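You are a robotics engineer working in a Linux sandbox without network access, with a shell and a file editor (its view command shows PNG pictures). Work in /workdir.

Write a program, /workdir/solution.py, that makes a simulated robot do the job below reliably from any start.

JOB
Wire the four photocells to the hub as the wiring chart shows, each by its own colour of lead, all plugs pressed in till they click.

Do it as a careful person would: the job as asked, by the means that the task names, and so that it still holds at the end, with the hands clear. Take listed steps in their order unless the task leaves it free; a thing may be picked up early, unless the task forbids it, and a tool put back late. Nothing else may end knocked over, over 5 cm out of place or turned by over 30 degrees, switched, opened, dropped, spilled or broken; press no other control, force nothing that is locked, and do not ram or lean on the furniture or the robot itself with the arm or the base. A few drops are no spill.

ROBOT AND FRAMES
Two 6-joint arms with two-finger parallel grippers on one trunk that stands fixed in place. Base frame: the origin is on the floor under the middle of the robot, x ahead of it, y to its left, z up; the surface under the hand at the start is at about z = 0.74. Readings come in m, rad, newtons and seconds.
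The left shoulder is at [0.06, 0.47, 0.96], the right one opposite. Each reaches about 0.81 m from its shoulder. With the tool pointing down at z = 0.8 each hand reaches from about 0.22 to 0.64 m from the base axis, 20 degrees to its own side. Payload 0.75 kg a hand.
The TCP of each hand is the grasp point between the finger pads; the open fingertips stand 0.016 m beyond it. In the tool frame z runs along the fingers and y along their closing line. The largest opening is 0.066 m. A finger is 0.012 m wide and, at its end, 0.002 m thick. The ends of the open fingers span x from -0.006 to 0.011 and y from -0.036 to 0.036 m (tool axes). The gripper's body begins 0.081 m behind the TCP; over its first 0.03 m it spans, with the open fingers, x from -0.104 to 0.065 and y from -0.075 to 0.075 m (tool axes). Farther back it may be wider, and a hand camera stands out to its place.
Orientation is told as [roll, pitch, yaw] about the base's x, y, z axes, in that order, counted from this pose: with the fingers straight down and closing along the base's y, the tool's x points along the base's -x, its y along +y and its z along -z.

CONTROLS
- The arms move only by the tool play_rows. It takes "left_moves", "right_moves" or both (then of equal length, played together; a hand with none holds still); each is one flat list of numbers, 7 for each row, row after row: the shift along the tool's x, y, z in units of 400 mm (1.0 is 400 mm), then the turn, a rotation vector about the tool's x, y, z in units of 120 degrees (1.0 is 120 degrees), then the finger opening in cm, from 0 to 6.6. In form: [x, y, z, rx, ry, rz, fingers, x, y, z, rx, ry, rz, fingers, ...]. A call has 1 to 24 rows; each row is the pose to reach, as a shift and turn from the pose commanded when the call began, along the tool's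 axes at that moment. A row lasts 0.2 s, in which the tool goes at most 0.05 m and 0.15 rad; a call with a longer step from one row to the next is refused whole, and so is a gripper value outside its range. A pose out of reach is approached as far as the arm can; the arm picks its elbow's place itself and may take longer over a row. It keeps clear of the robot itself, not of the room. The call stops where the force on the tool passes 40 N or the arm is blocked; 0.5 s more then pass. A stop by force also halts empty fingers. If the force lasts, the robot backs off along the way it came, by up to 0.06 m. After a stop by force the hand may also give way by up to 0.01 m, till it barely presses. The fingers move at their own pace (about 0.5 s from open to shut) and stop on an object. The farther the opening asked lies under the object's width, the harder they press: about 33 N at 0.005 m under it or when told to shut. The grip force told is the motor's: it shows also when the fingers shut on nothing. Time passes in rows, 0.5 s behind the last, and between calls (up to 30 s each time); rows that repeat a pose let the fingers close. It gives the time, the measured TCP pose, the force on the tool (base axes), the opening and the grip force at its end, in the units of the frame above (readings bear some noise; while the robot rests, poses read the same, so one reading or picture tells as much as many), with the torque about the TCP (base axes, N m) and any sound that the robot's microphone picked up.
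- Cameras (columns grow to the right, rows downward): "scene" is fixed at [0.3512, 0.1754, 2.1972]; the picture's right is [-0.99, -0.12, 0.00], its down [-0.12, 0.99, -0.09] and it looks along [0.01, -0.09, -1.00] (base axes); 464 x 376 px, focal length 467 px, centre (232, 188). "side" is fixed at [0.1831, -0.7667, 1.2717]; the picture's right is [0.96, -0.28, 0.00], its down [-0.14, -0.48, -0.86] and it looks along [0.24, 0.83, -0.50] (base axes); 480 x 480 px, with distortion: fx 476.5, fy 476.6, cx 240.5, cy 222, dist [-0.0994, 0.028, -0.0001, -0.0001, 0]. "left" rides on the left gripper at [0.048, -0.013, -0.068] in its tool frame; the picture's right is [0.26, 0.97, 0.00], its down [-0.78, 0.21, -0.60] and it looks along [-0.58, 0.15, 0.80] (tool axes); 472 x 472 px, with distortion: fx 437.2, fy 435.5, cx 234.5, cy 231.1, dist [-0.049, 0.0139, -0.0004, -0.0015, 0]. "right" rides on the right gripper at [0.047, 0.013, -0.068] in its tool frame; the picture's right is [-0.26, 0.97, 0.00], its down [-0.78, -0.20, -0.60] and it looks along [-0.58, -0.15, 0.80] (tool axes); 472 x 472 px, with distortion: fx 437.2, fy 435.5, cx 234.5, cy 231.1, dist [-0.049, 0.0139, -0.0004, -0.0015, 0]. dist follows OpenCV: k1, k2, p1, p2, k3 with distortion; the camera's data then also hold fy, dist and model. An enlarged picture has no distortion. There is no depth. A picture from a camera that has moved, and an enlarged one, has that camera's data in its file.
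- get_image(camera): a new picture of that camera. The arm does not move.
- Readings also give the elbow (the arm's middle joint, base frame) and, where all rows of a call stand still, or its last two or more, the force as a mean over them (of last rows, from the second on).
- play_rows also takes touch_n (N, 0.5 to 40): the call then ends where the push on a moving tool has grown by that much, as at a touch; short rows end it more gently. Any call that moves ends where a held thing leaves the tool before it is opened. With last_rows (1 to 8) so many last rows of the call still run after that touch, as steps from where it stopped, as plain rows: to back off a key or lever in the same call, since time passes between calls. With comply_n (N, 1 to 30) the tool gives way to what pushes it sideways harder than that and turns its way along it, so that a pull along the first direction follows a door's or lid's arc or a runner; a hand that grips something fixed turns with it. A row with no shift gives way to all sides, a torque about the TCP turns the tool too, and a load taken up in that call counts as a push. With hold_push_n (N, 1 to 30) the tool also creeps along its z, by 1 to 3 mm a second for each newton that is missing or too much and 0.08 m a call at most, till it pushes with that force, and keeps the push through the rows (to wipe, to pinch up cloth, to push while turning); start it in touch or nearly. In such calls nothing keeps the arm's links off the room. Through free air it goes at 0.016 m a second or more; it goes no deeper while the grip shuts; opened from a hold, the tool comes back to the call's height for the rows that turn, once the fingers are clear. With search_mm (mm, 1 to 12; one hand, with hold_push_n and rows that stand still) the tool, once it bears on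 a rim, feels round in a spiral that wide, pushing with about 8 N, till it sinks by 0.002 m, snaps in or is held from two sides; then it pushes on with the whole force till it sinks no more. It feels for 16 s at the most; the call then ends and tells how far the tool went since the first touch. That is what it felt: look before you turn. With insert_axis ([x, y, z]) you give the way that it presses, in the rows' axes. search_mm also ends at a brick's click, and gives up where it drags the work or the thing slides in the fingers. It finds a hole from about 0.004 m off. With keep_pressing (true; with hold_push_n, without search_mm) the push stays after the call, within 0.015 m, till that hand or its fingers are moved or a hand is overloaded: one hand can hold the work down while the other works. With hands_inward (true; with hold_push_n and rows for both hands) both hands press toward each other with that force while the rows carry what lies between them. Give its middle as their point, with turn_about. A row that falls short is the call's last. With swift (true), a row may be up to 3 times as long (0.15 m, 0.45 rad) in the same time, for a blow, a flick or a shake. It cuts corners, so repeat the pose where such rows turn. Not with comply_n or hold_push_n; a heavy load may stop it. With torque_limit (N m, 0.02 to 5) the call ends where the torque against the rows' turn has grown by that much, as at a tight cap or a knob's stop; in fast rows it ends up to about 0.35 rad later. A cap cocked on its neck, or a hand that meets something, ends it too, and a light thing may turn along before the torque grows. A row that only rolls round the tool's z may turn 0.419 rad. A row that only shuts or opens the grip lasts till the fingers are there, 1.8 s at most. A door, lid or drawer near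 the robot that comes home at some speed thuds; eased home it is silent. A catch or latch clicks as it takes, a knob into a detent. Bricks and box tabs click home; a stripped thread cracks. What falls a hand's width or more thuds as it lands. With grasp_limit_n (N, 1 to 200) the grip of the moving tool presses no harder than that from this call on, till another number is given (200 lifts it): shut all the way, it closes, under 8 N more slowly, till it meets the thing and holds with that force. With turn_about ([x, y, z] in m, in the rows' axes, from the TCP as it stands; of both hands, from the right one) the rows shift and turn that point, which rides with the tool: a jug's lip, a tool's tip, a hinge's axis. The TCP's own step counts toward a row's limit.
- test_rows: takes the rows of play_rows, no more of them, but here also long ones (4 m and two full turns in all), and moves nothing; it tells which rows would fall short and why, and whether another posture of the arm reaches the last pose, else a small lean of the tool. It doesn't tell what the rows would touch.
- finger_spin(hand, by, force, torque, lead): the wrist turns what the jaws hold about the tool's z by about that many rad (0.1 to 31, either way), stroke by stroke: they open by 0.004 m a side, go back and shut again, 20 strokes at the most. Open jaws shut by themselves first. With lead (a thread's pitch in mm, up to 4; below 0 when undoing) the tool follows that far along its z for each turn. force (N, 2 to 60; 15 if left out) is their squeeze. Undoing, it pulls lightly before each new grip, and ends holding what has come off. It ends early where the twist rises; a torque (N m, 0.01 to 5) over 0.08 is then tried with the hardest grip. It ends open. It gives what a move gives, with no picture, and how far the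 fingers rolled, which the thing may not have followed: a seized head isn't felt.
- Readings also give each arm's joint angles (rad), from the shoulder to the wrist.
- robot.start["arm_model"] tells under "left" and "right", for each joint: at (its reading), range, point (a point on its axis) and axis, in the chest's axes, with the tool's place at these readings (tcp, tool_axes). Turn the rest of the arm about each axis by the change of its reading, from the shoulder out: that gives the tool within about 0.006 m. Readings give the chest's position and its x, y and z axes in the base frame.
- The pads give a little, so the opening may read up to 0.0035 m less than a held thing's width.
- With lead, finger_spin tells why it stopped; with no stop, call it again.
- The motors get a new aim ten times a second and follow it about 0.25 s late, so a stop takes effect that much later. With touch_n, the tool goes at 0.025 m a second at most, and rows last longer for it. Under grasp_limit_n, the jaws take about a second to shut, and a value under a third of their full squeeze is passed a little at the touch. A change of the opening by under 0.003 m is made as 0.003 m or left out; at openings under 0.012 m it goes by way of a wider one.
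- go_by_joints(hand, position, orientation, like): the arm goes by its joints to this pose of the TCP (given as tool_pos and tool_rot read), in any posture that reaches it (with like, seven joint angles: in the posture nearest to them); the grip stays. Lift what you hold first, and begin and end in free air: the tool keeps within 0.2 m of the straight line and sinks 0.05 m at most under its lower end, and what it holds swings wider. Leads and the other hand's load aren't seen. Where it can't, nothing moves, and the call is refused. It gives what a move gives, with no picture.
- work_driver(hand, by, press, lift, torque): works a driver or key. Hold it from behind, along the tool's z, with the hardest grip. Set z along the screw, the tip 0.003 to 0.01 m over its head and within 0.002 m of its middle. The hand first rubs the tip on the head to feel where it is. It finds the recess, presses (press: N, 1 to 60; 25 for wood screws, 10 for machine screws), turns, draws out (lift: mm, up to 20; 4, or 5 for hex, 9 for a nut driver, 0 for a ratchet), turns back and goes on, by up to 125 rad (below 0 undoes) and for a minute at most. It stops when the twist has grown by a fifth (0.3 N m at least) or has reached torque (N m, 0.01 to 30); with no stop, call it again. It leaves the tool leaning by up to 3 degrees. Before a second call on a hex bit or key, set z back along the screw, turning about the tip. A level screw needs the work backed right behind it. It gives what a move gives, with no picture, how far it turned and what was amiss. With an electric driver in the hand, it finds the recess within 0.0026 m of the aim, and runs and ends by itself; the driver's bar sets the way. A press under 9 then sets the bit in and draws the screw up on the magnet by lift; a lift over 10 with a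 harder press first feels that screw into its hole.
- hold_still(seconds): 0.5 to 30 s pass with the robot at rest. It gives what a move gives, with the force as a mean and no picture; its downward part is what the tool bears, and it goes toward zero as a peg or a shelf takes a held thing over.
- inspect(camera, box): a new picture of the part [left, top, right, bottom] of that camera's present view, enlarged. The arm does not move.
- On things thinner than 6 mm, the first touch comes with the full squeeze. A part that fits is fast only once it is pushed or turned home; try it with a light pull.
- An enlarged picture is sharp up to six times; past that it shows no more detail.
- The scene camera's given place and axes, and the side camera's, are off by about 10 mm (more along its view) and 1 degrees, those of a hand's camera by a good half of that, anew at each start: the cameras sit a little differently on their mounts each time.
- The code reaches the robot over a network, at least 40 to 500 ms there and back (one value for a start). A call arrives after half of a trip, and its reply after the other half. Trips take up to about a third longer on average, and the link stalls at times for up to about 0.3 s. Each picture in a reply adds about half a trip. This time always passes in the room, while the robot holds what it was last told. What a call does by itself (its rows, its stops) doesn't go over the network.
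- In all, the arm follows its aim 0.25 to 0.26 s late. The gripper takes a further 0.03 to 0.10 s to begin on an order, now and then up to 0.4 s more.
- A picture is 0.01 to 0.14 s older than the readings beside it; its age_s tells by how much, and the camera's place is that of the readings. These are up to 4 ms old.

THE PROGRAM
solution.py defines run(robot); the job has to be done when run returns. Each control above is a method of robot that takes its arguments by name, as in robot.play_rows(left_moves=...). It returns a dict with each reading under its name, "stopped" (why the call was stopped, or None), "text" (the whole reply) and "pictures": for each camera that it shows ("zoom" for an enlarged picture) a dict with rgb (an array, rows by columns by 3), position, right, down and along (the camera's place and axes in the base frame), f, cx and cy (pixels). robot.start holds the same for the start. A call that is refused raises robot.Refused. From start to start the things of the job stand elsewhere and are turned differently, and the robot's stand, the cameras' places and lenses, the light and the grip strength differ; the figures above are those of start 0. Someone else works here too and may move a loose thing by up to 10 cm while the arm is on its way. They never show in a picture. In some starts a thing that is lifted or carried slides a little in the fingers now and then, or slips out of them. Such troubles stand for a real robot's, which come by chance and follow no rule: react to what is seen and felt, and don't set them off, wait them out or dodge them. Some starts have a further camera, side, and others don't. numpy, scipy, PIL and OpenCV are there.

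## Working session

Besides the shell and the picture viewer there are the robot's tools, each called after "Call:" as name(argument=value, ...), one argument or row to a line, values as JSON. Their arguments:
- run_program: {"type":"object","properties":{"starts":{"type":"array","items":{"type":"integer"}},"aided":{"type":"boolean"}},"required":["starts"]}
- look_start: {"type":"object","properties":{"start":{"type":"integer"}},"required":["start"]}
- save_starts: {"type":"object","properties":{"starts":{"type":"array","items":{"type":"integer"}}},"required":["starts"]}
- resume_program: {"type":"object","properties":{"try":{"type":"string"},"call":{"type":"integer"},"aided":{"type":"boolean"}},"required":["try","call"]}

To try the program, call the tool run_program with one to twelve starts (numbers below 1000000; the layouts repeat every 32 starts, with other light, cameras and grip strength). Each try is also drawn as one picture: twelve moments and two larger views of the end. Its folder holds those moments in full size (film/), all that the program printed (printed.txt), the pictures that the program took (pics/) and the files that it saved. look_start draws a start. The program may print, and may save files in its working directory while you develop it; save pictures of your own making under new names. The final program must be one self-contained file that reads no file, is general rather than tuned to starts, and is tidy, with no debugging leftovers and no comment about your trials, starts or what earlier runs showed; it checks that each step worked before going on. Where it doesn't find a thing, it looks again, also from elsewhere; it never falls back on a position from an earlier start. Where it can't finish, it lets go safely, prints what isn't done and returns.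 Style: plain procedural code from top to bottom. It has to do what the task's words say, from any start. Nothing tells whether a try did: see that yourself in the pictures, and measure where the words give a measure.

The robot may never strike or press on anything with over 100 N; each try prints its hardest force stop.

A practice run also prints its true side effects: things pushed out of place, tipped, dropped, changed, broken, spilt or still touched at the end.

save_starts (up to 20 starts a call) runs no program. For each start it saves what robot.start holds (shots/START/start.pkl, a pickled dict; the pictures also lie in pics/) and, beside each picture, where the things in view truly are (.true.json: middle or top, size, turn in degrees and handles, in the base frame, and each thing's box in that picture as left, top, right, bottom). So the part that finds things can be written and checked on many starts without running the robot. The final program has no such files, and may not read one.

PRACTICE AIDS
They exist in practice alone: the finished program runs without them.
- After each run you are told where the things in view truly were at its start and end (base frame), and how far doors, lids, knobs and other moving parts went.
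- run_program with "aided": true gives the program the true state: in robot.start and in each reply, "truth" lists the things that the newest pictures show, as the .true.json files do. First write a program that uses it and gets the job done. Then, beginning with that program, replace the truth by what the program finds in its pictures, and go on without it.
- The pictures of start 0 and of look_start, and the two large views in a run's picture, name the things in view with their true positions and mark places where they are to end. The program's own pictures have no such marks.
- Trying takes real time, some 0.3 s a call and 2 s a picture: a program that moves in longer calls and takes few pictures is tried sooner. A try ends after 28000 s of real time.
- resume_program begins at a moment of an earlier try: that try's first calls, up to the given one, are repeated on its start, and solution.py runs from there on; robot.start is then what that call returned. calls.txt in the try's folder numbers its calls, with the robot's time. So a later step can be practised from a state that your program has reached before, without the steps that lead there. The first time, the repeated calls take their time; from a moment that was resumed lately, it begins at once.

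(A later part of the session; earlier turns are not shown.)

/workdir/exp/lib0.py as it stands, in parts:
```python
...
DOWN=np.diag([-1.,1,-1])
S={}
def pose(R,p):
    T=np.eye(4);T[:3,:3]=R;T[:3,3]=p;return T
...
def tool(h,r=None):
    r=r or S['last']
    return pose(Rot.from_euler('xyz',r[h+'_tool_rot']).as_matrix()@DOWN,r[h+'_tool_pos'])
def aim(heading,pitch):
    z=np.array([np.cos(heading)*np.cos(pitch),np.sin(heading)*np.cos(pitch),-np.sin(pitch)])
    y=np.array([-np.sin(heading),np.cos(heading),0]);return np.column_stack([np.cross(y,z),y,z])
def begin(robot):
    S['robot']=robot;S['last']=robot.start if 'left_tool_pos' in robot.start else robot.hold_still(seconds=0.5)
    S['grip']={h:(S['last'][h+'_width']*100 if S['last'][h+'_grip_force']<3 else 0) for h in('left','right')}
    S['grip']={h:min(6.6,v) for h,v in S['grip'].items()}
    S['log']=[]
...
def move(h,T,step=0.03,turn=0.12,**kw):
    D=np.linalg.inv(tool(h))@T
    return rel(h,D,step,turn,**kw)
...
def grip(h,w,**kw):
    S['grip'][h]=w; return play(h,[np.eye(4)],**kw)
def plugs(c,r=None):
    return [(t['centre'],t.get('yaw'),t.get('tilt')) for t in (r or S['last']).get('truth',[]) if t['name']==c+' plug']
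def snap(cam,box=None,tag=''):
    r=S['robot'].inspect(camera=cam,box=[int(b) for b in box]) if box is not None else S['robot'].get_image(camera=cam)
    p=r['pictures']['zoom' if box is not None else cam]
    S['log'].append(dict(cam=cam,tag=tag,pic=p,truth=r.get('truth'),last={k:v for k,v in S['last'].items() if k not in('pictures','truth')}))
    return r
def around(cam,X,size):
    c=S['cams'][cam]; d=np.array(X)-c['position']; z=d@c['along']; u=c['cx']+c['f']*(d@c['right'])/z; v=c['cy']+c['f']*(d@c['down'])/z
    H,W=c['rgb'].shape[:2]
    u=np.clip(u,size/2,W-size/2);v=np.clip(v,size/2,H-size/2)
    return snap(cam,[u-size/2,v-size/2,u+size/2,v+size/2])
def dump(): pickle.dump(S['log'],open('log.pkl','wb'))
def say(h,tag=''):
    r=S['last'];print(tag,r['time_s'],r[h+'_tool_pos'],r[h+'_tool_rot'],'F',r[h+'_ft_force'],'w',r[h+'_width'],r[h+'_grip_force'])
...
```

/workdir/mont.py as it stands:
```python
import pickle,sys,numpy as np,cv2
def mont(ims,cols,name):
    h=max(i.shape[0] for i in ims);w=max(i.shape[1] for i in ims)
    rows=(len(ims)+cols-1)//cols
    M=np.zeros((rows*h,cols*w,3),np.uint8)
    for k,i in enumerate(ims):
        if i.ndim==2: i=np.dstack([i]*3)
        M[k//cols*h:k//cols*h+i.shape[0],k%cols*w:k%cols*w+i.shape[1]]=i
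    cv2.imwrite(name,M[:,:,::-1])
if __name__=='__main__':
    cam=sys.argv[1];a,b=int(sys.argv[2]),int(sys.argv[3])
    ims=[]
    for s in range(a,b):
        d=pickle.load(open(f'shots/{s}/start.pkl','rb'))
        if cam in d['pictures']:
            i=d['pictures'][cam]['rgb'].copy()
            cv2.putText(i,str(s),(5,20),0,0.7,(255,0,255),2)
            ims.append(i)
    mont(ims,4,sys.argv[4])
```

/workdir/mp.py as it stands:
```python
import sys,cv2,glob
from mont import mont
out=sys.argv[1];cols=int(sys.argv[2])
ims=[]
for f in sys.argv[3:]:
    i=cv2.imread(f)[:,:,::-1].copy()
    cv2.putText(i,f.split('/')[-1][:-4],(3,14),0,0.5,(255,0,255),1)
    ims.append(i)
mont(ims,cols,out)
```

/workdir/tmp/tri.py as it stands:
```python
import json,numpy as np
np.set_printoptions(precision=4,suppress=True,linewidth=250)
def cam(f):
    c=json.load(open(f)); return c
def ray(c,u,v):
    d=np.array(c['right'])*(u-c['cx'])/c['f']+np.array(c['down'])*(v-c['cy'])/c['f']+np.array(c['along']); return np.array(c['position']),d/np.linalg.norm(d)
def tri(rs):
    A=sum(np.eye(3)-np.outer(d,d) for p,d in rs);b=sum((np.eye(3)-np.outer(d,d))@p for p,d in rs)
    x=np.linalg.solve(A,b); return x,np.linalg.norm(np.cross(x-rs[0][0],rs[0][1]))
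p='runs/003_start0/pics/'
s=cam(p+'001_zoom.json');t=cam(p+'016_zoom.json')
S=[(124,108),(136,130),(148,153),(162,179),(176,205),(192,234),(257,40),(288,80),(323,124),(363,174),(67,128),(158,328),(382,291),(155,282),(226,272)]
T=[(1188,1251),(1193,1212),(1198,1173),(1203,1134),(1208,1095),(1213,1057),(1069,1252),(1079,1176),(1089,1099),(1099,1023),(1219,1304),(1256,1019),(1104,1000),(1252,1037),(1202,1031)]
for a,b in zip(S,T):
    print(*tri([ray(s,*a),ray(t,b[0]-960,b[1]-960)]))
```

```bash
cd /workdir; p=runs/004_start0/pics; python3 mp.py tmp/a.png 4 $p/00[5-9]*.png $p/0[1-4]*.png $p/092*.png
```

```text
(no output)
```

View /workdir/tmp/a.png

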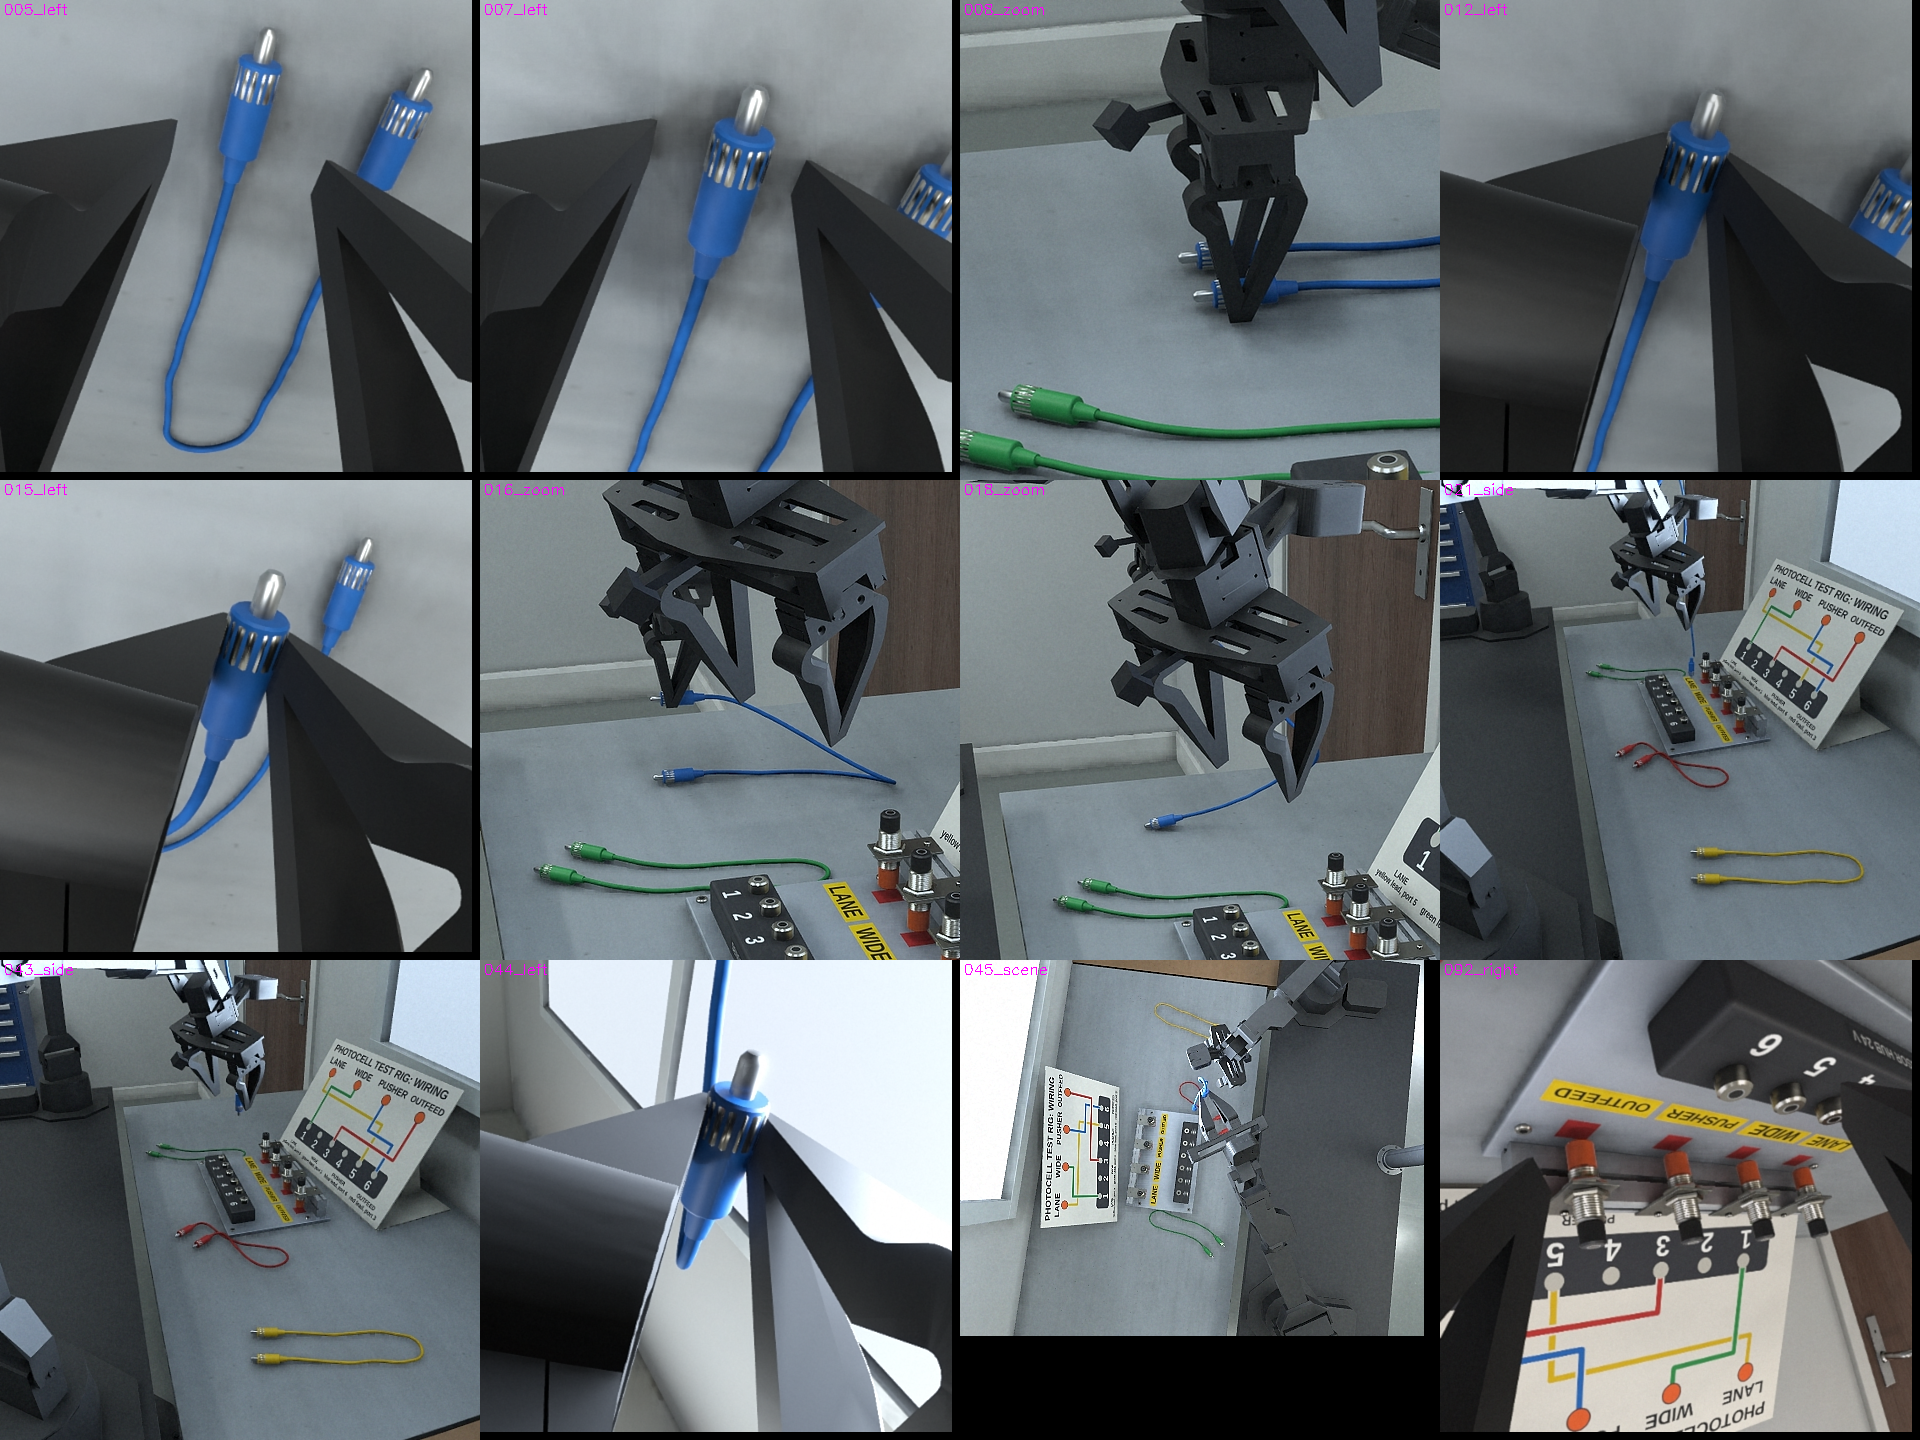

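```bash
cd /workdir
cat > tmp/o.py <<'E'
import json,numpy as np
exec(open('tmp/tri.py').read().split("p='runs")[0])
def pl(c,u,v,z):
    p,d=ray(c,u,v); return p+d*(z-p[2])/d[2]
c=cam('runs/003_start0/pics/016_zoom.json')
for u,v,z in [(1321,1012,.746),(1213,1057,.781),(1089,1099,.816)]: print(pl(c,u-960,v-960,z))
c=cam('runs/003_start0/pics/001_zoom.json')
for u,v,z in [(72,362,.746),(192,234,.781),(323,124,.816)]: print(pl(c,u,v,z))
c=cam('runs/003_start0/pics/004_zoom.json'); print(pl(c,127,287,.781))
c=cam('runs/004_start0/pics/092_right.json'); print(pl(c,292,130,.781))
E
python3 tmp/o.py; sed -n 1,30p runs/004_start0/calls.txt | tr '\n' ';'
```

```text
[ 0.2891 -0.067   0.746 ]
[ 0.39   -0.0041  0.781 ]
[0.5008 0.0548 0.816 ]
[ 0.3135 -0.0873  0.746 ]
[ 0.409  -0.0217  0.781 ]
[0.5202 0.0356 0.816 ]
[ 0.4069 -0.0241  0.781 ]
[ 0.3959 -0.0218  0.781 ]
1 2.0 s play_rows;2 4.9 s play_rows;3 6.0 s play_rows;4 6.5 s get_image;5 9.9 s play_rows;6 10.4 s get_image;7 11.1 s inspect;8 12.4 s play_rows;9 13.8 s play_rows;10 14.2 s get_image;11 16.1 s play_rows;12 16.5 s get_image;13 17.1 s inspect;14 19.7 s play_rows;15 20.1 s inspect;16 23.5 s play_rows;17 23.9 s get_image;18 26.9 s play_rows;19 28.3 s hold_still;20 29.8 s hold_still;21 31.2 s hold_still;22 32.6 s hold_still;23 34.1 s hold_still;24 35.6 s hold_still;25 37.0 s hold_still;26 38.5 s hold_still;27 40.0 s hold_still;28 41.4 s hold_still;29 42.9 s hold_still;30 44.3 s hold_still;
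```

```bash
cd /workdir; cat > exp/e2.py <<'E'
def run(robot):
    begin(robot); t0=time.time()
    S['cams']={'side':snap('side')['pictures']['side']}
    h='right'; R=aim(0.9,0.87); P=np.array([0.376,-0.058,0.998]); G=np.array([0.003,0,0.005])
    S['grip'][h]=5
    move(h,pose(R,P-R@G-0.07*np.array([np.cos(.9),np.sin(.9),0]))); say(h); snap(h)
    move(h,pose(R,P-R@G),step=0.02); move(h,pose(R,P-R@G)); say(h); snap(h); print(plugs('blue'))
    around('side',P,100)
    grip(h,0); say(h); print(plugs('blue')); snap(h); snap(h,[120,0,356,236])
    move('left',pose(aim(-1.0,0.0),[0.36,0.1,1.2]))
    Q=np.array([0.396,-0.0218,0.781+0.025+0.012])
    move(h,pose(R,Q-R@G+[0,0,0.1]))
    move('left',pose(aim(-1.0,0.0),[0.36,0.12,1.05]))
    move(h,pose(R,Q-R@G)); move(h,pose(R,Q-R@G)); say(h); print(plugs('blue'))
    snap(h); snap(h,[120,0,356,236]); snap('side'); around('side',Q,80)
    dump()
E
cat exp/lib0.py exp/e2.py > solution.py
```

```text
(no output)
```

Call:
resume_program(
  try="004_start0",
  call=22,
  aided=true,
)

```text
start 0: the program ran to its end; ended at 55 s after 19 calls; force stops 0; side effects: blue cell lead b is still touched; blue cell lead is still touched; picture: runs/005_start0/film.png
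truly, at the start (base frame, m): yellow lead middle [0.463, -0.377, 0.743]; yellow plug middle [0.349, -0.318, 0.746], turned -106.0 degrees; yellow plug middle [0.335, -0.365, 0.746], turned -106.0 degrees; green lead middle [0.386, 0.276, 0.743]; green plug middle [0.289, 0.343, 0.746], turned -130.0 degrees; green plug middle [0.258, 0.306, 0.746], turned -130.0 degrees; blue lead middle [0.521, 0.461, 0.743]; blue plug middle [0.396, 0.489, 0.746], turned -92.0 degrees; blue plug middle [0.394, 0.441, 0.746], turned -92.0 degrees; red lead middle [0.373, -0.105, 0.743]; red plug middle [0.277, -0.038, 0.746], turned -58.0 degrees; red plug middle [0.303, -0.078, 0.746], turned -58.0 degrees; wiring chart middle [0.701, 0.09, 0.873], turned -83.0 degrees
truly, at the end (base frame, m): yellow lead middle [0.463, -0.377, 0.743]; yellow plug middle [0.349, -0.318, 0.746], turned -106.0 degrees; yellow plug middle [0.335, -0.365, 0.746], turned -106.0 degrees; green lead middle [0.386, 0.276, 0.743]; green plug middle [0.289, 0.343, 0.746], turned -130.0 degrees; green plug middle [0.258, 0.306, 0.746], turned -130.0 degrees; blue lead middle [0.38, 0.012, 0.965]; blue plug middle [0.402, 0.034, 0.792], turned 56.0 degrees; blue plug middle [0.359, 0.109, 1.053], turned -149.0 degrees; red lead middle [0.373, -0.105, 0.743]; red plug middle [0.277, -0.038, 0.746], turned -58.0 degrees; red plug middle [0.303, -0.078, 0.746], turned -58.0 degrees; wiring chart middle [0.701, 0.09, 0.873], turned -83.0 degrees
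 35.3 [0.3363, -0.1147, 1.0013] [-0.003, -0.691, 0.886] F [4.8, 5.9, 0.7] w 0.0499 0.0
 38.9 [0.3721, -0.0568, 1.0031] [0.003, -0.698, 0.907] F [-5.3, -6.6, -1.2] w 0.0499 0.1
[([0.387, -0.04, 0.998], 40.0, 2), ([0.358, -0.016, 1.364], -148.0, 4)]
 42.0 [0.3734, -0.056, 1.0043] [0.0, -0.707, 0.911] F [-3.0, -1.9, -0.2] w 0.0 26.0
[([0.389, -0.036, 0.999], 41.0, 2), ([0.358, -0.016, 1.364], -148.0, 4)]
 52.5 [0.395, -0.0233, 0.8202] [0.002, -0.7, 0.896] F [2.4, 1.5, 2.6] w 0.0 25.9
[([0.402, 0.034, 0.792], 56.0, 52), ([0.359, 0.108, 1.054], -149.0, 4)]
```

```bash
cd /workdir; d=$(ls -d runs/* | tail -1); ls $d/pics/*.png; tail -3 $d/calls.txt; python3 mp.py tmp/a.png 3 $(ls $d/pics/*.png | tail -9)
```

```text
runs/005_start0/pics/029_side.png
runs/005_start0/pics/032_right.png
runs/005_start0/pics/035_right.png
runs/005_start0/pics/036_zoom.png
runs/005_start0/pics/039_right.png
runs/005_start0/pics/040_zoom.png
runs/005_start0/pics/047_right.png
runs/005_start0/pics/049_zoom.png
runs/005_start0/pics/050_side.png
runs/005_start0/pics/051_zoom.png
39 53.6 s inspect
40 54.2 s get_image
41 54.9 s inspect
```

View /workdir/tmp/a.png

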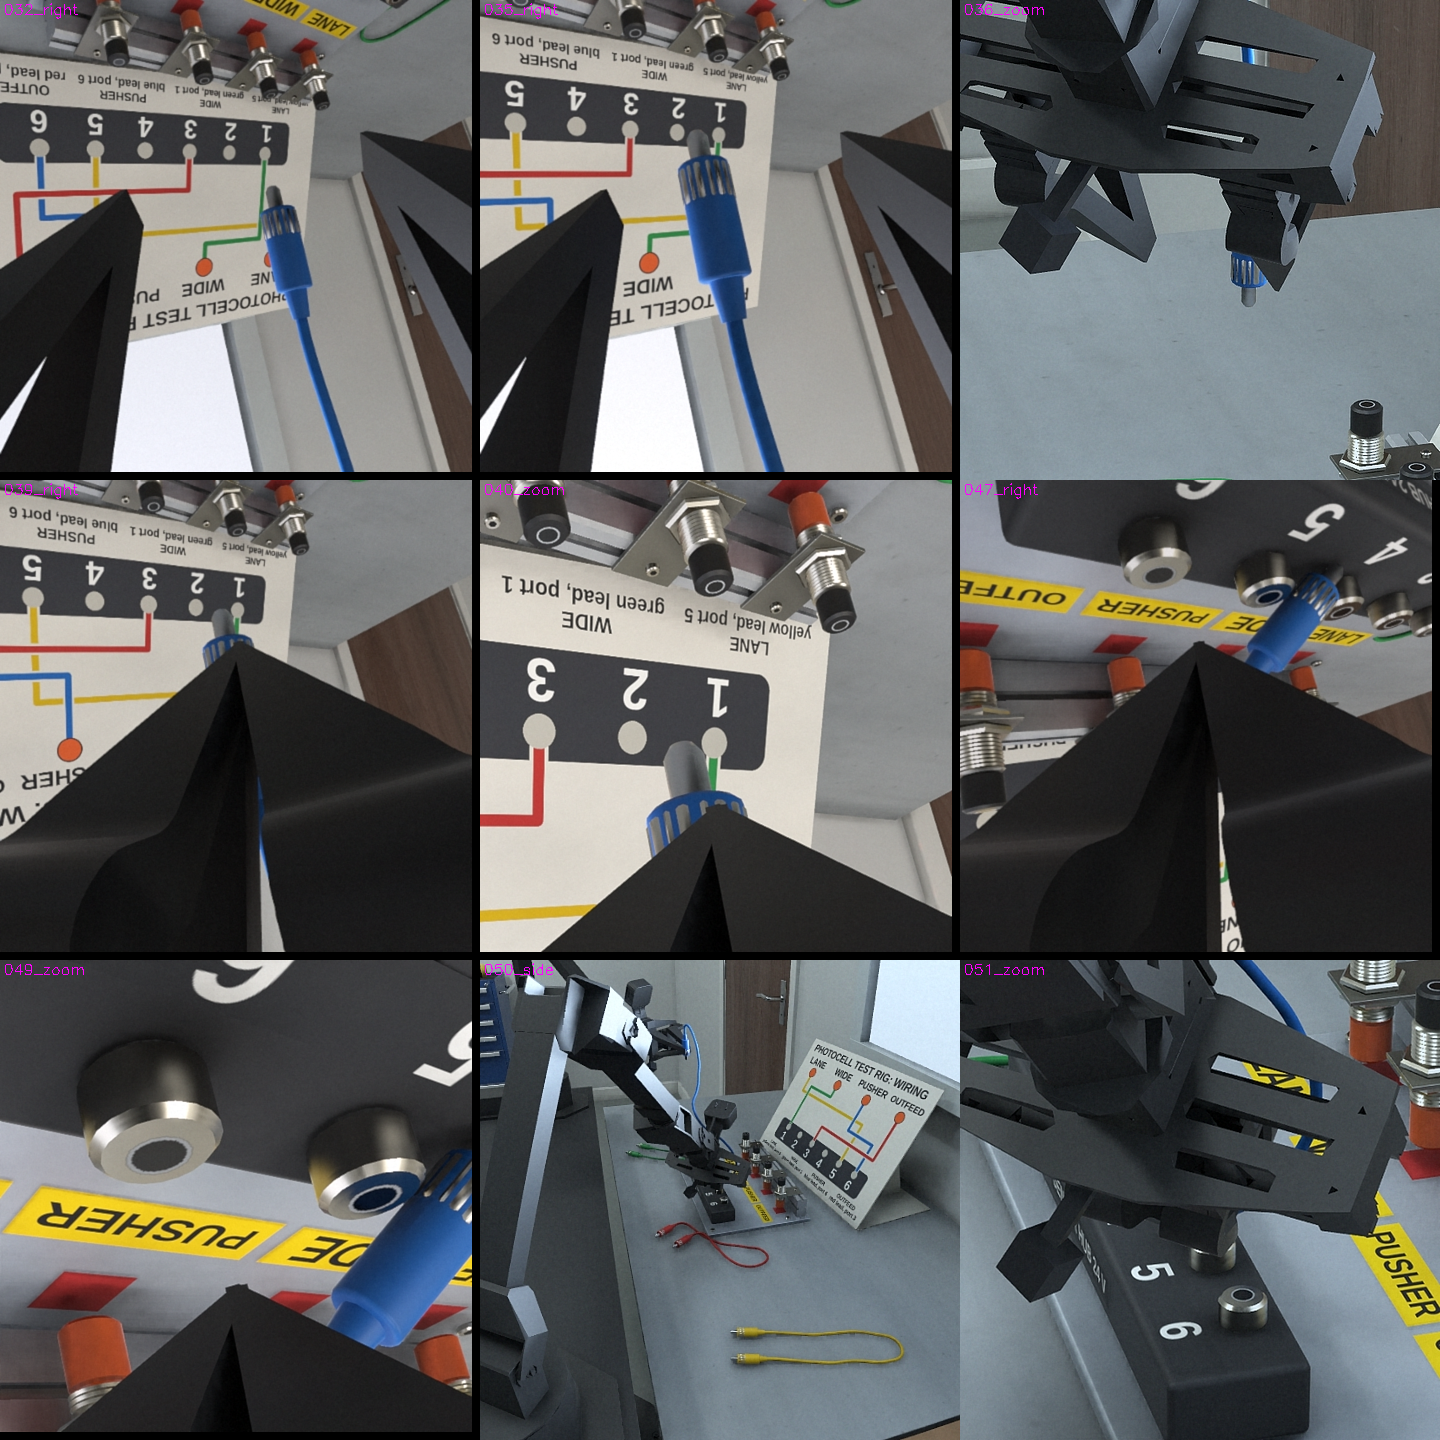

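```bash
cd /workdir
cat >> exp/lib0.py <<'E'
SIDE={'left':-1,'right':1}
L1,L2,L3,A0=0.30585,0.30,0.1997,0.19595
def Rz(a): c,s=np.cos(a),np.sin(a); return np.array([[c,-s,0],[s,c,0],[0,0,1.]])
def Ry(a): c,s=np.cos(a),np.sin(a); return np.array([[c,0,s],[0,1.,0],[-s,0,c]])
def Rx(a): c,s=np.cos(a),np.sin(a); return np.array([[1.,0,0],[0,c,-s],[0,s,c]])
def sh(h): return np.array([0.06,-SIDE[h]*0.47,0.96])
def joints(h,r=None): return np.delete(np.array((r or S['last'])[h+'_joint angles']),2)
def fk(h,q):
    s=SIDE[h];A=Rz(s*q[0]);F=A@Ry(q[1]+q[2]);R=F@Rz(s*q[3])@Ry(q[4])@Rz(s*q[5])
    return pose(R,sh(h)+L1*(A@Ry(q[1]+A0))[:,2]+L2*F[:,2]+L3*R[:,2])
def ik(h,T,flip=False):
    s=SIDE[h];w=T[:3,3]-L3*T[:3,2]-sh(h);az=np.arctan2(w[1],w[0]);r=np.hypot(w[0],w[1]);d=np.linalg.norm(w)
    if d>L1+L2: return None
    e=np.arccos((d*d-L1*L1-L2*L2)/(2*L1*L2));u=np.arctan2(r,w[2])-np.arctan2(L2*np.sin(e),L1+L2*np.cos(e))
    M=(Rz(az)@Ry(u+e)).T@T[:3,:3];f=-1 if flip else 1
    return np.array([s*az,u-A0,e+A0,s*np.arctan2(f*M[1,2],f*M[0,2]),f*np.arccos(M[2,2]),s*np.arctan2(f*M[2,1],-f*M[2,0])])
def go(h,T):
    q=ik(h,T)
    S['last']=S['robot'].go_by_joints(hand=h,position=[float(v) for v in T[:3,3]],orientation=[float(v) for v in Rot.from_matrix(T[:3,:3]@DOWN).as_euler('xyz')],like=[float(v) for v in np.insert(q,2,0)])
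    if S['last']['stopped']: print('stopped',S['last']['stopped'])
    return q
def both(Ts,step=0.045,turn=0.14):
    D={h:np.linalg.inv(tool(h))@T for h,T in Ts.items()};rv={h:Rot.from_matrix(D[h][:3,:3]).as_rotvec() for h in D}
    n=max(int(max(np.linalg.norm(D[h][:3,3])/step,np.linalg.norm(rv[h])/turn))+1 for h in D)
    S['last']=S['robot'].play_rows(**{h+'_moves':[float(v) for k in range(1,n+1) for v in [*(D[h][:3,3]*k/n/0.4),*(rv[h]*k/n/np.radians(120)),S['grip'][h]]] for h in D})
    if S['last']['stopped']: print('stopped',S['last']['stopped'])
E
cat > tmp/o.py <<'E'
exec(open('exp/lib0.py').read())
for e in pickle.load(open('runs/005_start0/log.pkl','rb'))[::3]:
    for h in SIDE:
        T=tool(h,e['last']);q=joints(h,e['last']);print(fk(h,q)[:3,3]-T[:3,3],ik(h,T)-q,q)
E
python3 tmp/o.py
cat > exp/e3.py <<'E'
def run(robot):
    begin(robot); S['cams']=robot.start['pictures']; t0=time.time()
    both({'left':pose(aim(0,np.pi/2),[0.27,0.58,1.0]),'right':pose(aim(0,np.pi/2),[0.27,-0.55,1.0])})
    r=snap('scene',tag='park')
    ch=[t for t in robot.start['truth']+r['truth'] if t['name']=='wiring chart'][0]['centre']
    c=np.array([ch[0]-0.25,ch[1],0.77])
    around('scene',c,170);around('scene',ch,220);around('scene',[0.35,0.33,0.74],170);around('scene',[0.35,-0.3,0.74],170)
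    for w in (6.6,4,1.5):
        S['grip']={h:w for h in SIDE}
        if w<6: both({h:tool(h) for h in SIDE})
        for h in SIDE: snap(h,tag='fingers')
    S['grip']={h:6.6 for h in SIDE}
    for h in SIDE:
        s=SIDE[h]; home=tool(h)
        for hd,pt,d in [(0.3,1.57,[0.15,0,0.2]),(0.8,1.57,[0.10,0,0.17]),(0.8,1.1,[0.16,0,0.13]),(0.5,0.9,[0.17,0,0.1]),(1.1,0.8,[0.2,0,0.1])]:
            T=pose(aim(s*hd,pt),c+Rz(s*hd)@[-d[0],0,d[2]])
            if ik(h,T) is None: continue
            both({h:T}); S['last']=robot.hold_still(seconds=0.5); snap(h,tag='rig')
        both({h:pose(tool(h)[:3,:3],tool(h)[:3,3]+[0,0,0.1])});both({h:home})
    print('real',time.time()-t0,S['last']['time_s'])
    dump()
E
cat exp/lib0.py exp/e3.py > solution.py
```

```text
[-0.0009 -0.      0.0006] [-0.0011  0.0012  0.0002 -0.0025 -0.0004  0.0027] [ 1.018  0.059  1.148 -0.045  0.365  0.026]
[ 0.0003 -0.0001  0.0001] [ 0.001  -0.0003  0.0009 -0.0007 -0.0005  0.0021] [ 0.902  0.024  1.627 -0.148  1.157  0.44 ]
[-0.0001 -0.0003 -0.0006] [ 0.0003 -0.0004 -0.0001 -0.0065 -0.0016  0.0063] [ 1.018  0.061  1.147 -0.045  0.365  0.026]
[-0.0001 -0.0003 -0.0001] [ 0.0009  0.0004 -0.0003 -0.0036 -0.0013  0.0046] [ 0.927  0.15   1.731 -0.016  0.564  0.028]
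[ 0.0005  0.     -0.0005] [ 0.0011 -0.001   0.001   0.0019  0.0022 -0.001 ] [ 0.761 -0.04   2.379  2.806  0.806 -2.906]
[ 0.0005 -0.0002  0.0004] [ 0.0008  0.0006  0.0005  0.0037 -0.0006 -0.0046] [ 0.935  0.572  1.759 -0.216  0.113  0.246]
[ 0.0005  0.     -0.0005] [ 0.0011 -0.001   0.001   0.0019  0.0022 -0.001 ] [ 0.761 -0.04   2.379  2.806  0.806 -2.906]
[ 0.0005 -0.0002  0.0004] [ 0.0008  0.0006  0.0005  0.0037 -0.0006 -0.0046] [ 0.935  0.572  1.759 -0.216  0.113  0.246]
```

Call:
run_program(
  starts=[0,1,2,3,4,5,8,19],
  aided=true,
)

```text
start 0: the program ran to its end; ended at 57 s after 42 calls; force stops 0; side effects: none; picture: runs/006_start0/film.png
truly, at the start (base frame, m): yellow lead middle [0.463, -0.377, 0.743]; yellow plug middle [0.349, -0.318, 0.746], turned -106.0 degrees; yellow plug middle [0.335, -0.365, 0.746], turned -106.0 degrees; green lead middle [0.386, 0.276, 0.743]; green plug middle [0.289, 0.343, 0.746], turned -130.0 degrees; green plug middle [0.258, 0.306, 0.746], turned -130.0 degrees; blue lead middle [0.521, 0.461, 0.743]; blue plug middle [0.396, 0.489, 0.746], turned -92.0 degrees; blue plug middle [0.394, 0.441, 0.746], turned -92.0 degrees; red lead middle [0.373, -0.105, 0.743]; red plug middle [0.277, -0.038, 0.746], turned -58.0 degrees; red plug middle [0.303, -0.078, 0.746], turned -58.0 degrees; wiring chart middle [0.701, 0.09, 0.873], turned -83.0 degrees
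truly, at the end (base frame, m): yellow lead middle [0.463, -0.377, 0.743]; yellow plug middle [0.349, -0.318, 0.746], turned -106.0 degrees; yellow plug middle [0.335, -0.365, 0.746], turned -106.0 degrees; green lead middle [0.386, 0.276, 0.743]; green plug middle [0.289, 0.343, 0.746], turned -130.0 degrees; green plug middle [0.258, 0.306, 0.746], turned -130.0 degrees; blue lead middle [0.521, 0.461, 0.743]; blue plug middle [0.396, 0.489, 0.746], turned -92.0 degrees; blue plug middle [0.394, 0.441, 0.746], turned -92.0 degrees; red lead middle [0.373, -0.105, 0.743]; red plug middle [0.277, -0.038, 0.746], turned -58.0 degrees; red plug middle [0.303, -0.078, 0.746], turned -58.0 degrees; short belt module middle [0.325, -0.72, 0.747], turned -91.0 degrees; long belt module middle [0.415, -0.735, 0.747], turned -91.0 degrees
real 51.14394235610962 56.3

start 1: the program ran to its end; ended at 38 s after 45 calls; force stops 0; side effects: none; picture: runs/006_start1/film.png
truly, at the start (base frame, m): yellow lead middle [0.349, -0.313, 0.744]; yellow plug middle [0.229, -0.296, 0.746], turned -89.0 degrees; yellow plug middle [0.219, -0.343, 0.746], turned -83.0 degrees; green lead middle [0.35, 0.241, 0.743]; green plug middle [0.222, 0.23, 0.746], turned -74.0 degrees; green plug middle [0.235, 0.184, 0.746], turned -74.0 degrees; blue lead middle [0.387, 0.338, 0.743]; blue plug middle [0.26, 0.325, 0.746], turned -74.0 degrees; blue plug middle [0.274, 0.279, 0.746], turned -74.0 degrees; red lead middle [0.388, -0.255, 0.744]; red plug middle [0.269, -0.208, 0.746], turned -101.0 degrees; red plug middle [0.261, -0.255, 0.746], turned -101.0 degrees; wiring chart middle [0.652, 0.111, 0.873], turned -89.0 degrees
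truly, at the end (base frame, m): yellow lead middle [0.349, -0.313, 0.744]; yellow plug middle [0.229, -0.296, 0.746], turned -89.0 degrees; yellow plug middle [0.219, -0.343, 0.746], turned -83.0 degrees; green lead middle [0.35, 0.241, 0.743]; green plug middle [0.222, 0.23, 0.746], turned -74.0 degrees; green plug middle [0.235, 0.184, 0.746], turned -74.0 degrees; blue lead middle [0.387, 0.338, 0.743]; blue plug middle [0.26, 0.325, 0.746], turned -74.0 degrees; blue plug middle [0.274, 0.279, 0.746], turned -74.0 degrees; red lead middle [0.388, -0.255, 0.744]; red plug middle [0.269, -0.208, 0.746], turned -101.0 degrees; red plug middle [0.261, -0.255, 0.746], turned -101.0 degrees; short belt module middle [0.275, -0.77, 0.747], turned -91.0 degrees; long belt module middle [0.185, -0.785, 0.747], turned -88.0 degrees; long belt module middle [0.365, -0.785, 0.747], turned -91.0 degrees; wiring chart middle [0.652, 0.111, 0.873], turned -89.0 degrees
real 40.124215602874756 38.1

start 2: the program ran to its end; ended at 48 s after 48 calls; force stops 0; side effects: none; picture: runs/006_start2/film.png
truly, at the start (base frame, m): yellow lead middle [0.364, -0.3, 0.743]; yellow plug middle [0.271, -0.211, 0.746], turned -123.0 degrees; yellow plug middle [0.245, -0.251, 0.746], turned -123.0 degrees; green lead middle [0.496, 0.397, 0.743]; green plug middle [0.368, 0.389, 0.746], turned -76.0 degrees; green plug middle [0.38, 0.343, 0.746], turned -76.0 degrees; blue lead middle [0.497, 0.497, 0.743]; blue plug middle [0.37, 0.507, 0.746], turned -83.0 degrees; blue plug middle [0.375, 0.459, 0.746], turned -83.0 degrees; red lead middle [0.476, -0.158, 0.743]; red plug middle [0.387, -0.067, 0.746], turned -125.0 degrees; red plug middle [0.359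, -0.106, 0.746], turned -125.0 degrees; wiring chart middle [0.642, 0.092, 0.873], turned -86.0 degrees
truly, at the end (base frame, m): yellow lead middle [0.364, -0.3, 0.743]; yellow plug middle [0.271, -0.211, 0.746], turned -123.0 degrees; yellow plug middle [0.245, -0.251, 0.746], turned -123.0 degrees; green lead middle [0.496, 0.397, 0.743]; green plug middle [0.368, 0.389, 0.746], turned -76.0 degrees; green plug middle [0.38, 0.343, 0.746], turned -76.0 degrees; blue lead middle [0.497, 0.497, 0.743]; blue plug middle [0.37, 0.507, 0.746], turned -83.0 degrees; blue plug middle [0.375, 0.459, 0.746], turned -83.0 degrees; red lead middle [0.476, -0.158, 0.743]; red plug middle [0.387, -0.067, 0.746], turned -125.0 degrees; red plug middle [0.359, -0.106, 0.746], turned -125.0 degrees; short belt module middle [0.275, -0.67, 0.747], turned -91.0 degrees; long belt module middle [0.365, -0.685, 0.747], turned -91.0 degrees; long belt module middle [0.275, -0.785, 0.747], turned -93.0 degrees; short belt module middle [0.365, -0.785, 0.747], turned -93.0 degrees
real 48.057841300964355 47.5

start 3: the program ran to its end; ended at 42 s after 48 calls; force stops 0; side effects: none; picture: runs/006_start3/film.png
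truly, at the start (base frame, m): yellow lead middle [0.533, -0.315, 0.743]; yellow plug middle [0.407, -0.341, 0.746], turned -67.0 degrees; yellow plug middle [0.426, -0.385, 0.746], turned -67.0 degrees; green lead middle [0.508, 0.339, 0.743]; green plug middle [0.384, 0.307, 0.746], turned -64.0 degrees; green plug middle [0.405, 0.263, 0.746], turned -64.0 degrees; blue lead middle [0.387, 0.342, 0.743]; blue plug middle [0.275, 0.344, 0.746], turned -103.0 degrees; blue plug middle [0.264, 0.297, 0.746], turned -103.0 degrees; red lead middle [0.517, -0.192, 0.743]; red plug middle [0.393, -0.162, 0.746], turned -93.0 degrees; red plug middle [0.39, -0.21, 0.746], turned -93.0 degrees; wiring chart middle [0.697, 0.067, 0.873], turned -85.0 degrees
truly, at the end (base frame, m): yellow lead middle [0.533, -0.315, 0.743]; yellow plug middle [0.407, -0.341, 0.746], turned -67.0 degrees; yellow plug middle [0.426, -0.385, 0.746], turned -67.0 degrees; green lead middle [0.508, 0.339, 0.743]; green plug middle [0.384, 0.307, 0.746], turned -64.0 degrees; green plug middle [0.405, 0.263, 0.746], turned -64.0 degrees; blue lead middle [0.387, 0.342, 0.743]; blue plug middle [0.275, 0.344, 0.746], turned -103.0 degrees; blue plug middle [0.264, 0.297, 0.746], turned -103.0 degrees; red lead middle [0.517, -0.192, 0.743]; red plug middle [0.393, -0.162, 0.746], turned -93.0 degrees; red plug middle [0.39, -0.21, 0.746], turned -93.0 degrees; short belt module middle [0.325, -0.77, 0.747], turned -91.0 degrees; long belt module middle [0.235, -0.785, 0.747], turned -88.0 degrees; long belt module middle [0.415, -0.785, 0.747], turned -91.0 degrees; wiring chart middle [0.697, 0.067, 0.873], turned -85.0 degrees
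real 43.52012896537781 42.2

start 4: the program ran to its end; ended at 56 s after 48 calls; force stops 0; side effects: none; picture: runs/006_start4/film.png
truly, at the start (base frame, m): yellow lead middle [0.336, -0.387, 0.743]; yellow plug middle [0.213, -0.423, 0.746], turned -63.0 degrees; yellow plug middle [0.235, -0.466, 0.746], turned -63.0 degrees; green lead middle [0.354, 0.246, 0.743]; green plug middle [0.229, 0.271, 0.746], turned -90.0 degrees; green plug middle [0.228, 0.223, 0.746], turned -90.0 degrees; blue lead middle [0.45, 0.432, 0.743]; blue plug middle [0.328, 0.396, 0.746], turned -63.0 degrees; blue plug middle [0.35, 0.354, 0.746], turned -63.0 degrees; red lead middle [0.406, -0.221, 0.743]; red plug middle [0.278, -0.212, 0.746], turned -83.0 degrees; red plug middle [0.284, -0.26, 0.746], turned -83.0 degrees; wiring chart middle [0.575, 0.061, 0.873], turned -90.0 degrees
truly, at the end (base frame, m): yellow lead middle [0.336, -0.387, 0.743]; yellow plug middle [0.213, -0.423, 0.746], turned -63.0 degrees; yellow plug middle [0.235, -0.466, 0.746], turned -63.0 degrees; green lead middle [0.354, 0.246, 0.743]; green plug middle [0.229, 0.271, 0.746], turned -90.0 degrees; green plug middle [0.228, 0.223, 0.746], turned -90.0 degrees; blue lead middle [0.45, 0.432, 0.743]; blue plug middle [0.328, 0.396, 0.746], turned -63.0 degrees; blue plug middle [0.35, 0.354, 0.746], turned -63.0 degrees; red lead middle [0.406, -0.221, 0.743]; red plug middle [0.278, -0.212, 0.746], turned -83.0 degrees; red plug middle [0.284, -0.26, 0.746], turned -83.0 degrees; short belt module middle [0.225, -0.82, 0.747], turned -91.0 degrees; long belt module middle [0.315, -0.835, 0.747], turned -91.0 degrees; wiring chart middle [0.575, 0.061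, 0.873], turned -90.0 degrees
real 53.36911082267761 55.4

start 5: the program ran to its end; ended at 57 s after 48 calls; force stops 0; side effects: none; picture: runs/006_start5/film.png
truly, at the start (base frame, m): yellow lead middle [0.474, -0.29, 0.743]; yellow plug middle [0.347, -0.269, 0.746], turned -89.0 degrees; yellow plug middle [0.348, -0.317, 0.746], turned -89.0 degrees; green lead middle [0.34, 0.164, 0.743]; green plug middle [0.241, 0.142, 0.746], turned -101.0 degrees; green plug middle [0.232, 0.095, 0.746], turned -101.0 degrees; blue lead middle [0.338, 0.239, 0.743]; blue plug middle [0.234, 0.27, 0.746], turned -123.0 degrees; blue plug middle [0.208, 0.23, 0.746], turned -123.0 degrees; red lead middle [0.352, -0.127, 0.761]; red plug middle [0.237, -0.161, 0.746], turned -67.0 degrees; red plug middle [0.256, -0.205, 0.746], turned -67.0 degrees; wiring chart middle [0.679, -0.093, 0.873], turned -90.0 degrees
truly, at the end (base frame, m): yellow lead middle [0.474, -0.29, 0.743]; yellow plug middle [0.347, -0.269, 0.746], turned -89.0 degrees; yellow plug middle [0.348, -0.317, 0.746], turned -89.0 degrees; green lead middle [0.34, 0.164, 0.743]; green plug middle [0.241, 0.142, 0.746], turned -101.0 degrees; green plug middle [0.232, 0.095, 0.746], turned -101.0 degrees; blue lead middle [0.338, 0.239, 0.743]; blue plug middle [0.234, 0.27, 0.746], turned -123.0 degrees; blue plug middle [0.208, 0.23, 0.746], turned -123.0 degrees; red lead middle [0.352, -0.127, 0.761]; red plug middle [0.237, -0.161, 0.746], turned -67.0 degrees; red plug middle [0.256, -0.205, 0.746], turned -67.0 degrees; wiring chart middle [0.679, -0.093, 0.873], turned -90.0 degrees
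real 55.005494117736816 57.0

start 8: the program ran to its end; ended at 42 s after 48 calls; force stops 0; side effects: none; picture: runs/006_start8/film.png
truly, at the start (base frame, m): yellow lead middle [0.333, -0.386, 0.743]; yellow plug middle [0.217, -0.342, 0.746], turned -102.0 degrees; yellow plug middle [0.203, -0.385, 0.746], turned -99.0 degrees; green lead middle [0.454, 0.213, 0.743]; green plug middle [0.326, 0.217, 0.746], turned -81.0 degrees; green plug middle [0.333, 0.17, 0.746], turned -81.0 degrees; blue lead middle [0.499, 0.364, 0.743]; blue plug middle [0.371, 0.361, 0.746], turned -78.0 degrees; blue plug middle [0.381, 0.314, 0.746], turned -78.0 degrees; red lead middle [0.35, -0.285, 0.743]; red plug middle [0.223, -0.241, 0.746], turned -107.0 degrees; red plug middle [0.231, -0.286, 0.746], turned -100.0 degrees; wiring chart middle [0.662, -0.061, 0.873], turned -93.0 degrees
truly, at the end (base frame, m): yellow lead middle [0.333, -0.386, 0.743]; yellow plug middle [0.217, -0.342, 0.746], turned -102.0 degrees; yellow plug middle [0.203, -0.385, 0.746], turned -99.0 degrees; green lead middle [0.454, 0.213, 0.743]; green plug middle [0.326, 0.217, 0.746], turned -81.0 degrees; green plug middle [0.333, 0.17, 0.746], turned -81.0 degrees; blue lead middle [0.499, 0.364, 0.743]; blue plug middle [0.371, 0.361, 0.746], turned -78.0 degrees; blue plug middle [0.381, 0.314, 0.746], turned -78.0 degrees; red lead middle [0.35, -0.285, 0.743]; red plug middle [0.223, -0.241, 0.746], turned -107.0 degrees; red plug middle [0.231, -0.286, 0.746], turned -100.0 degrees; wiring chart middle [0.662, -0.061, 0.873], turned -93.0 degrees
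real 44.216373682022095 42.0

start 19: the program ran to its end; ended at 64 s after 48 calls; force stops 0; side effects: none; picture: runs/006_start19/film.png
truly, at the start (base frame, m): yellow lead middle [0.317, -0.3, 0.744]; yellow plug middle [0.19, -0.304, 0.746], turned -83.0 degrees; yellow plug middle [0.199, -0.346, 0.746], turned -78.0 degrees; green lead middle [0.306, 0.278, 0.743]; green plug middle [0.214, 0.247, 0.746], turned -95.0 degrees; green plug middle [0.21, 0.199, 0.746], turned -95.0 degrees; blue lead middle [0.35, 0.531, 0.743]; blue plug middle [0.222, 0.526, 0.746], turned -77.0 degrees; blue plug middle [0.232, 0.48, 0.746], turned -77.0 degrees; red lead middle [0.392, -0.254, 0.744]; red plug middle [0.298, -0.166, 0.746], turned -122.0 degrees; red plug middle [0.275, -0.208, 0.746], turned -121.0 degrees; wiring chart middle [0.597, 0.048, 0.873], turned -87.0 degrees
truly, at the end (base frame, m): yellow lead middle [0.317, -0.3, 0.744]; yellow plug middle [0.19, -0.304, 0.746], turned -83.0 degrees; yellow plug middle [0.199, -0.346, 0.746], turned -78.0 degrees; green lead middle [0.306, 0.278, 0.743]; green plug middle [0.214, 0.247, 0.746], turned -95.0 degrees; green plug middle [0.21, 0.199, 0.746], turned -95.0 degrees; blue lead middle [0.35, 0.531, 0.743]; blue plug middle [0.222, 0.526, 0.746], turned -77.0 degrees; blue plug middle [0.232, 0.48, 0.746], turned -77.0 degrees; red lead middle [0.392, -0.254, 0.744]; red plug middle [0.298, -0.166, 0.746], turned -122.0 degrees; red plug middle [0.275, -0.208, 0.746], turned -121.0 degrees; long belt module middle [0.315, -0.735, 0.747], turned -91.0 degrees; wiring chart middle [0.597, 0.048, 0.873], turned -87.0 degrees
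real 57.29918575286865 63.4
```

```bash
cd /workdir
p=runs/006_start19/pics; python3 mp.py tmp/a.png 4 $(ls $p/*.png | tail -n +5 | sed -n '1,3p;6,7p;10p;12,17p')
```

```text
(no output)
```

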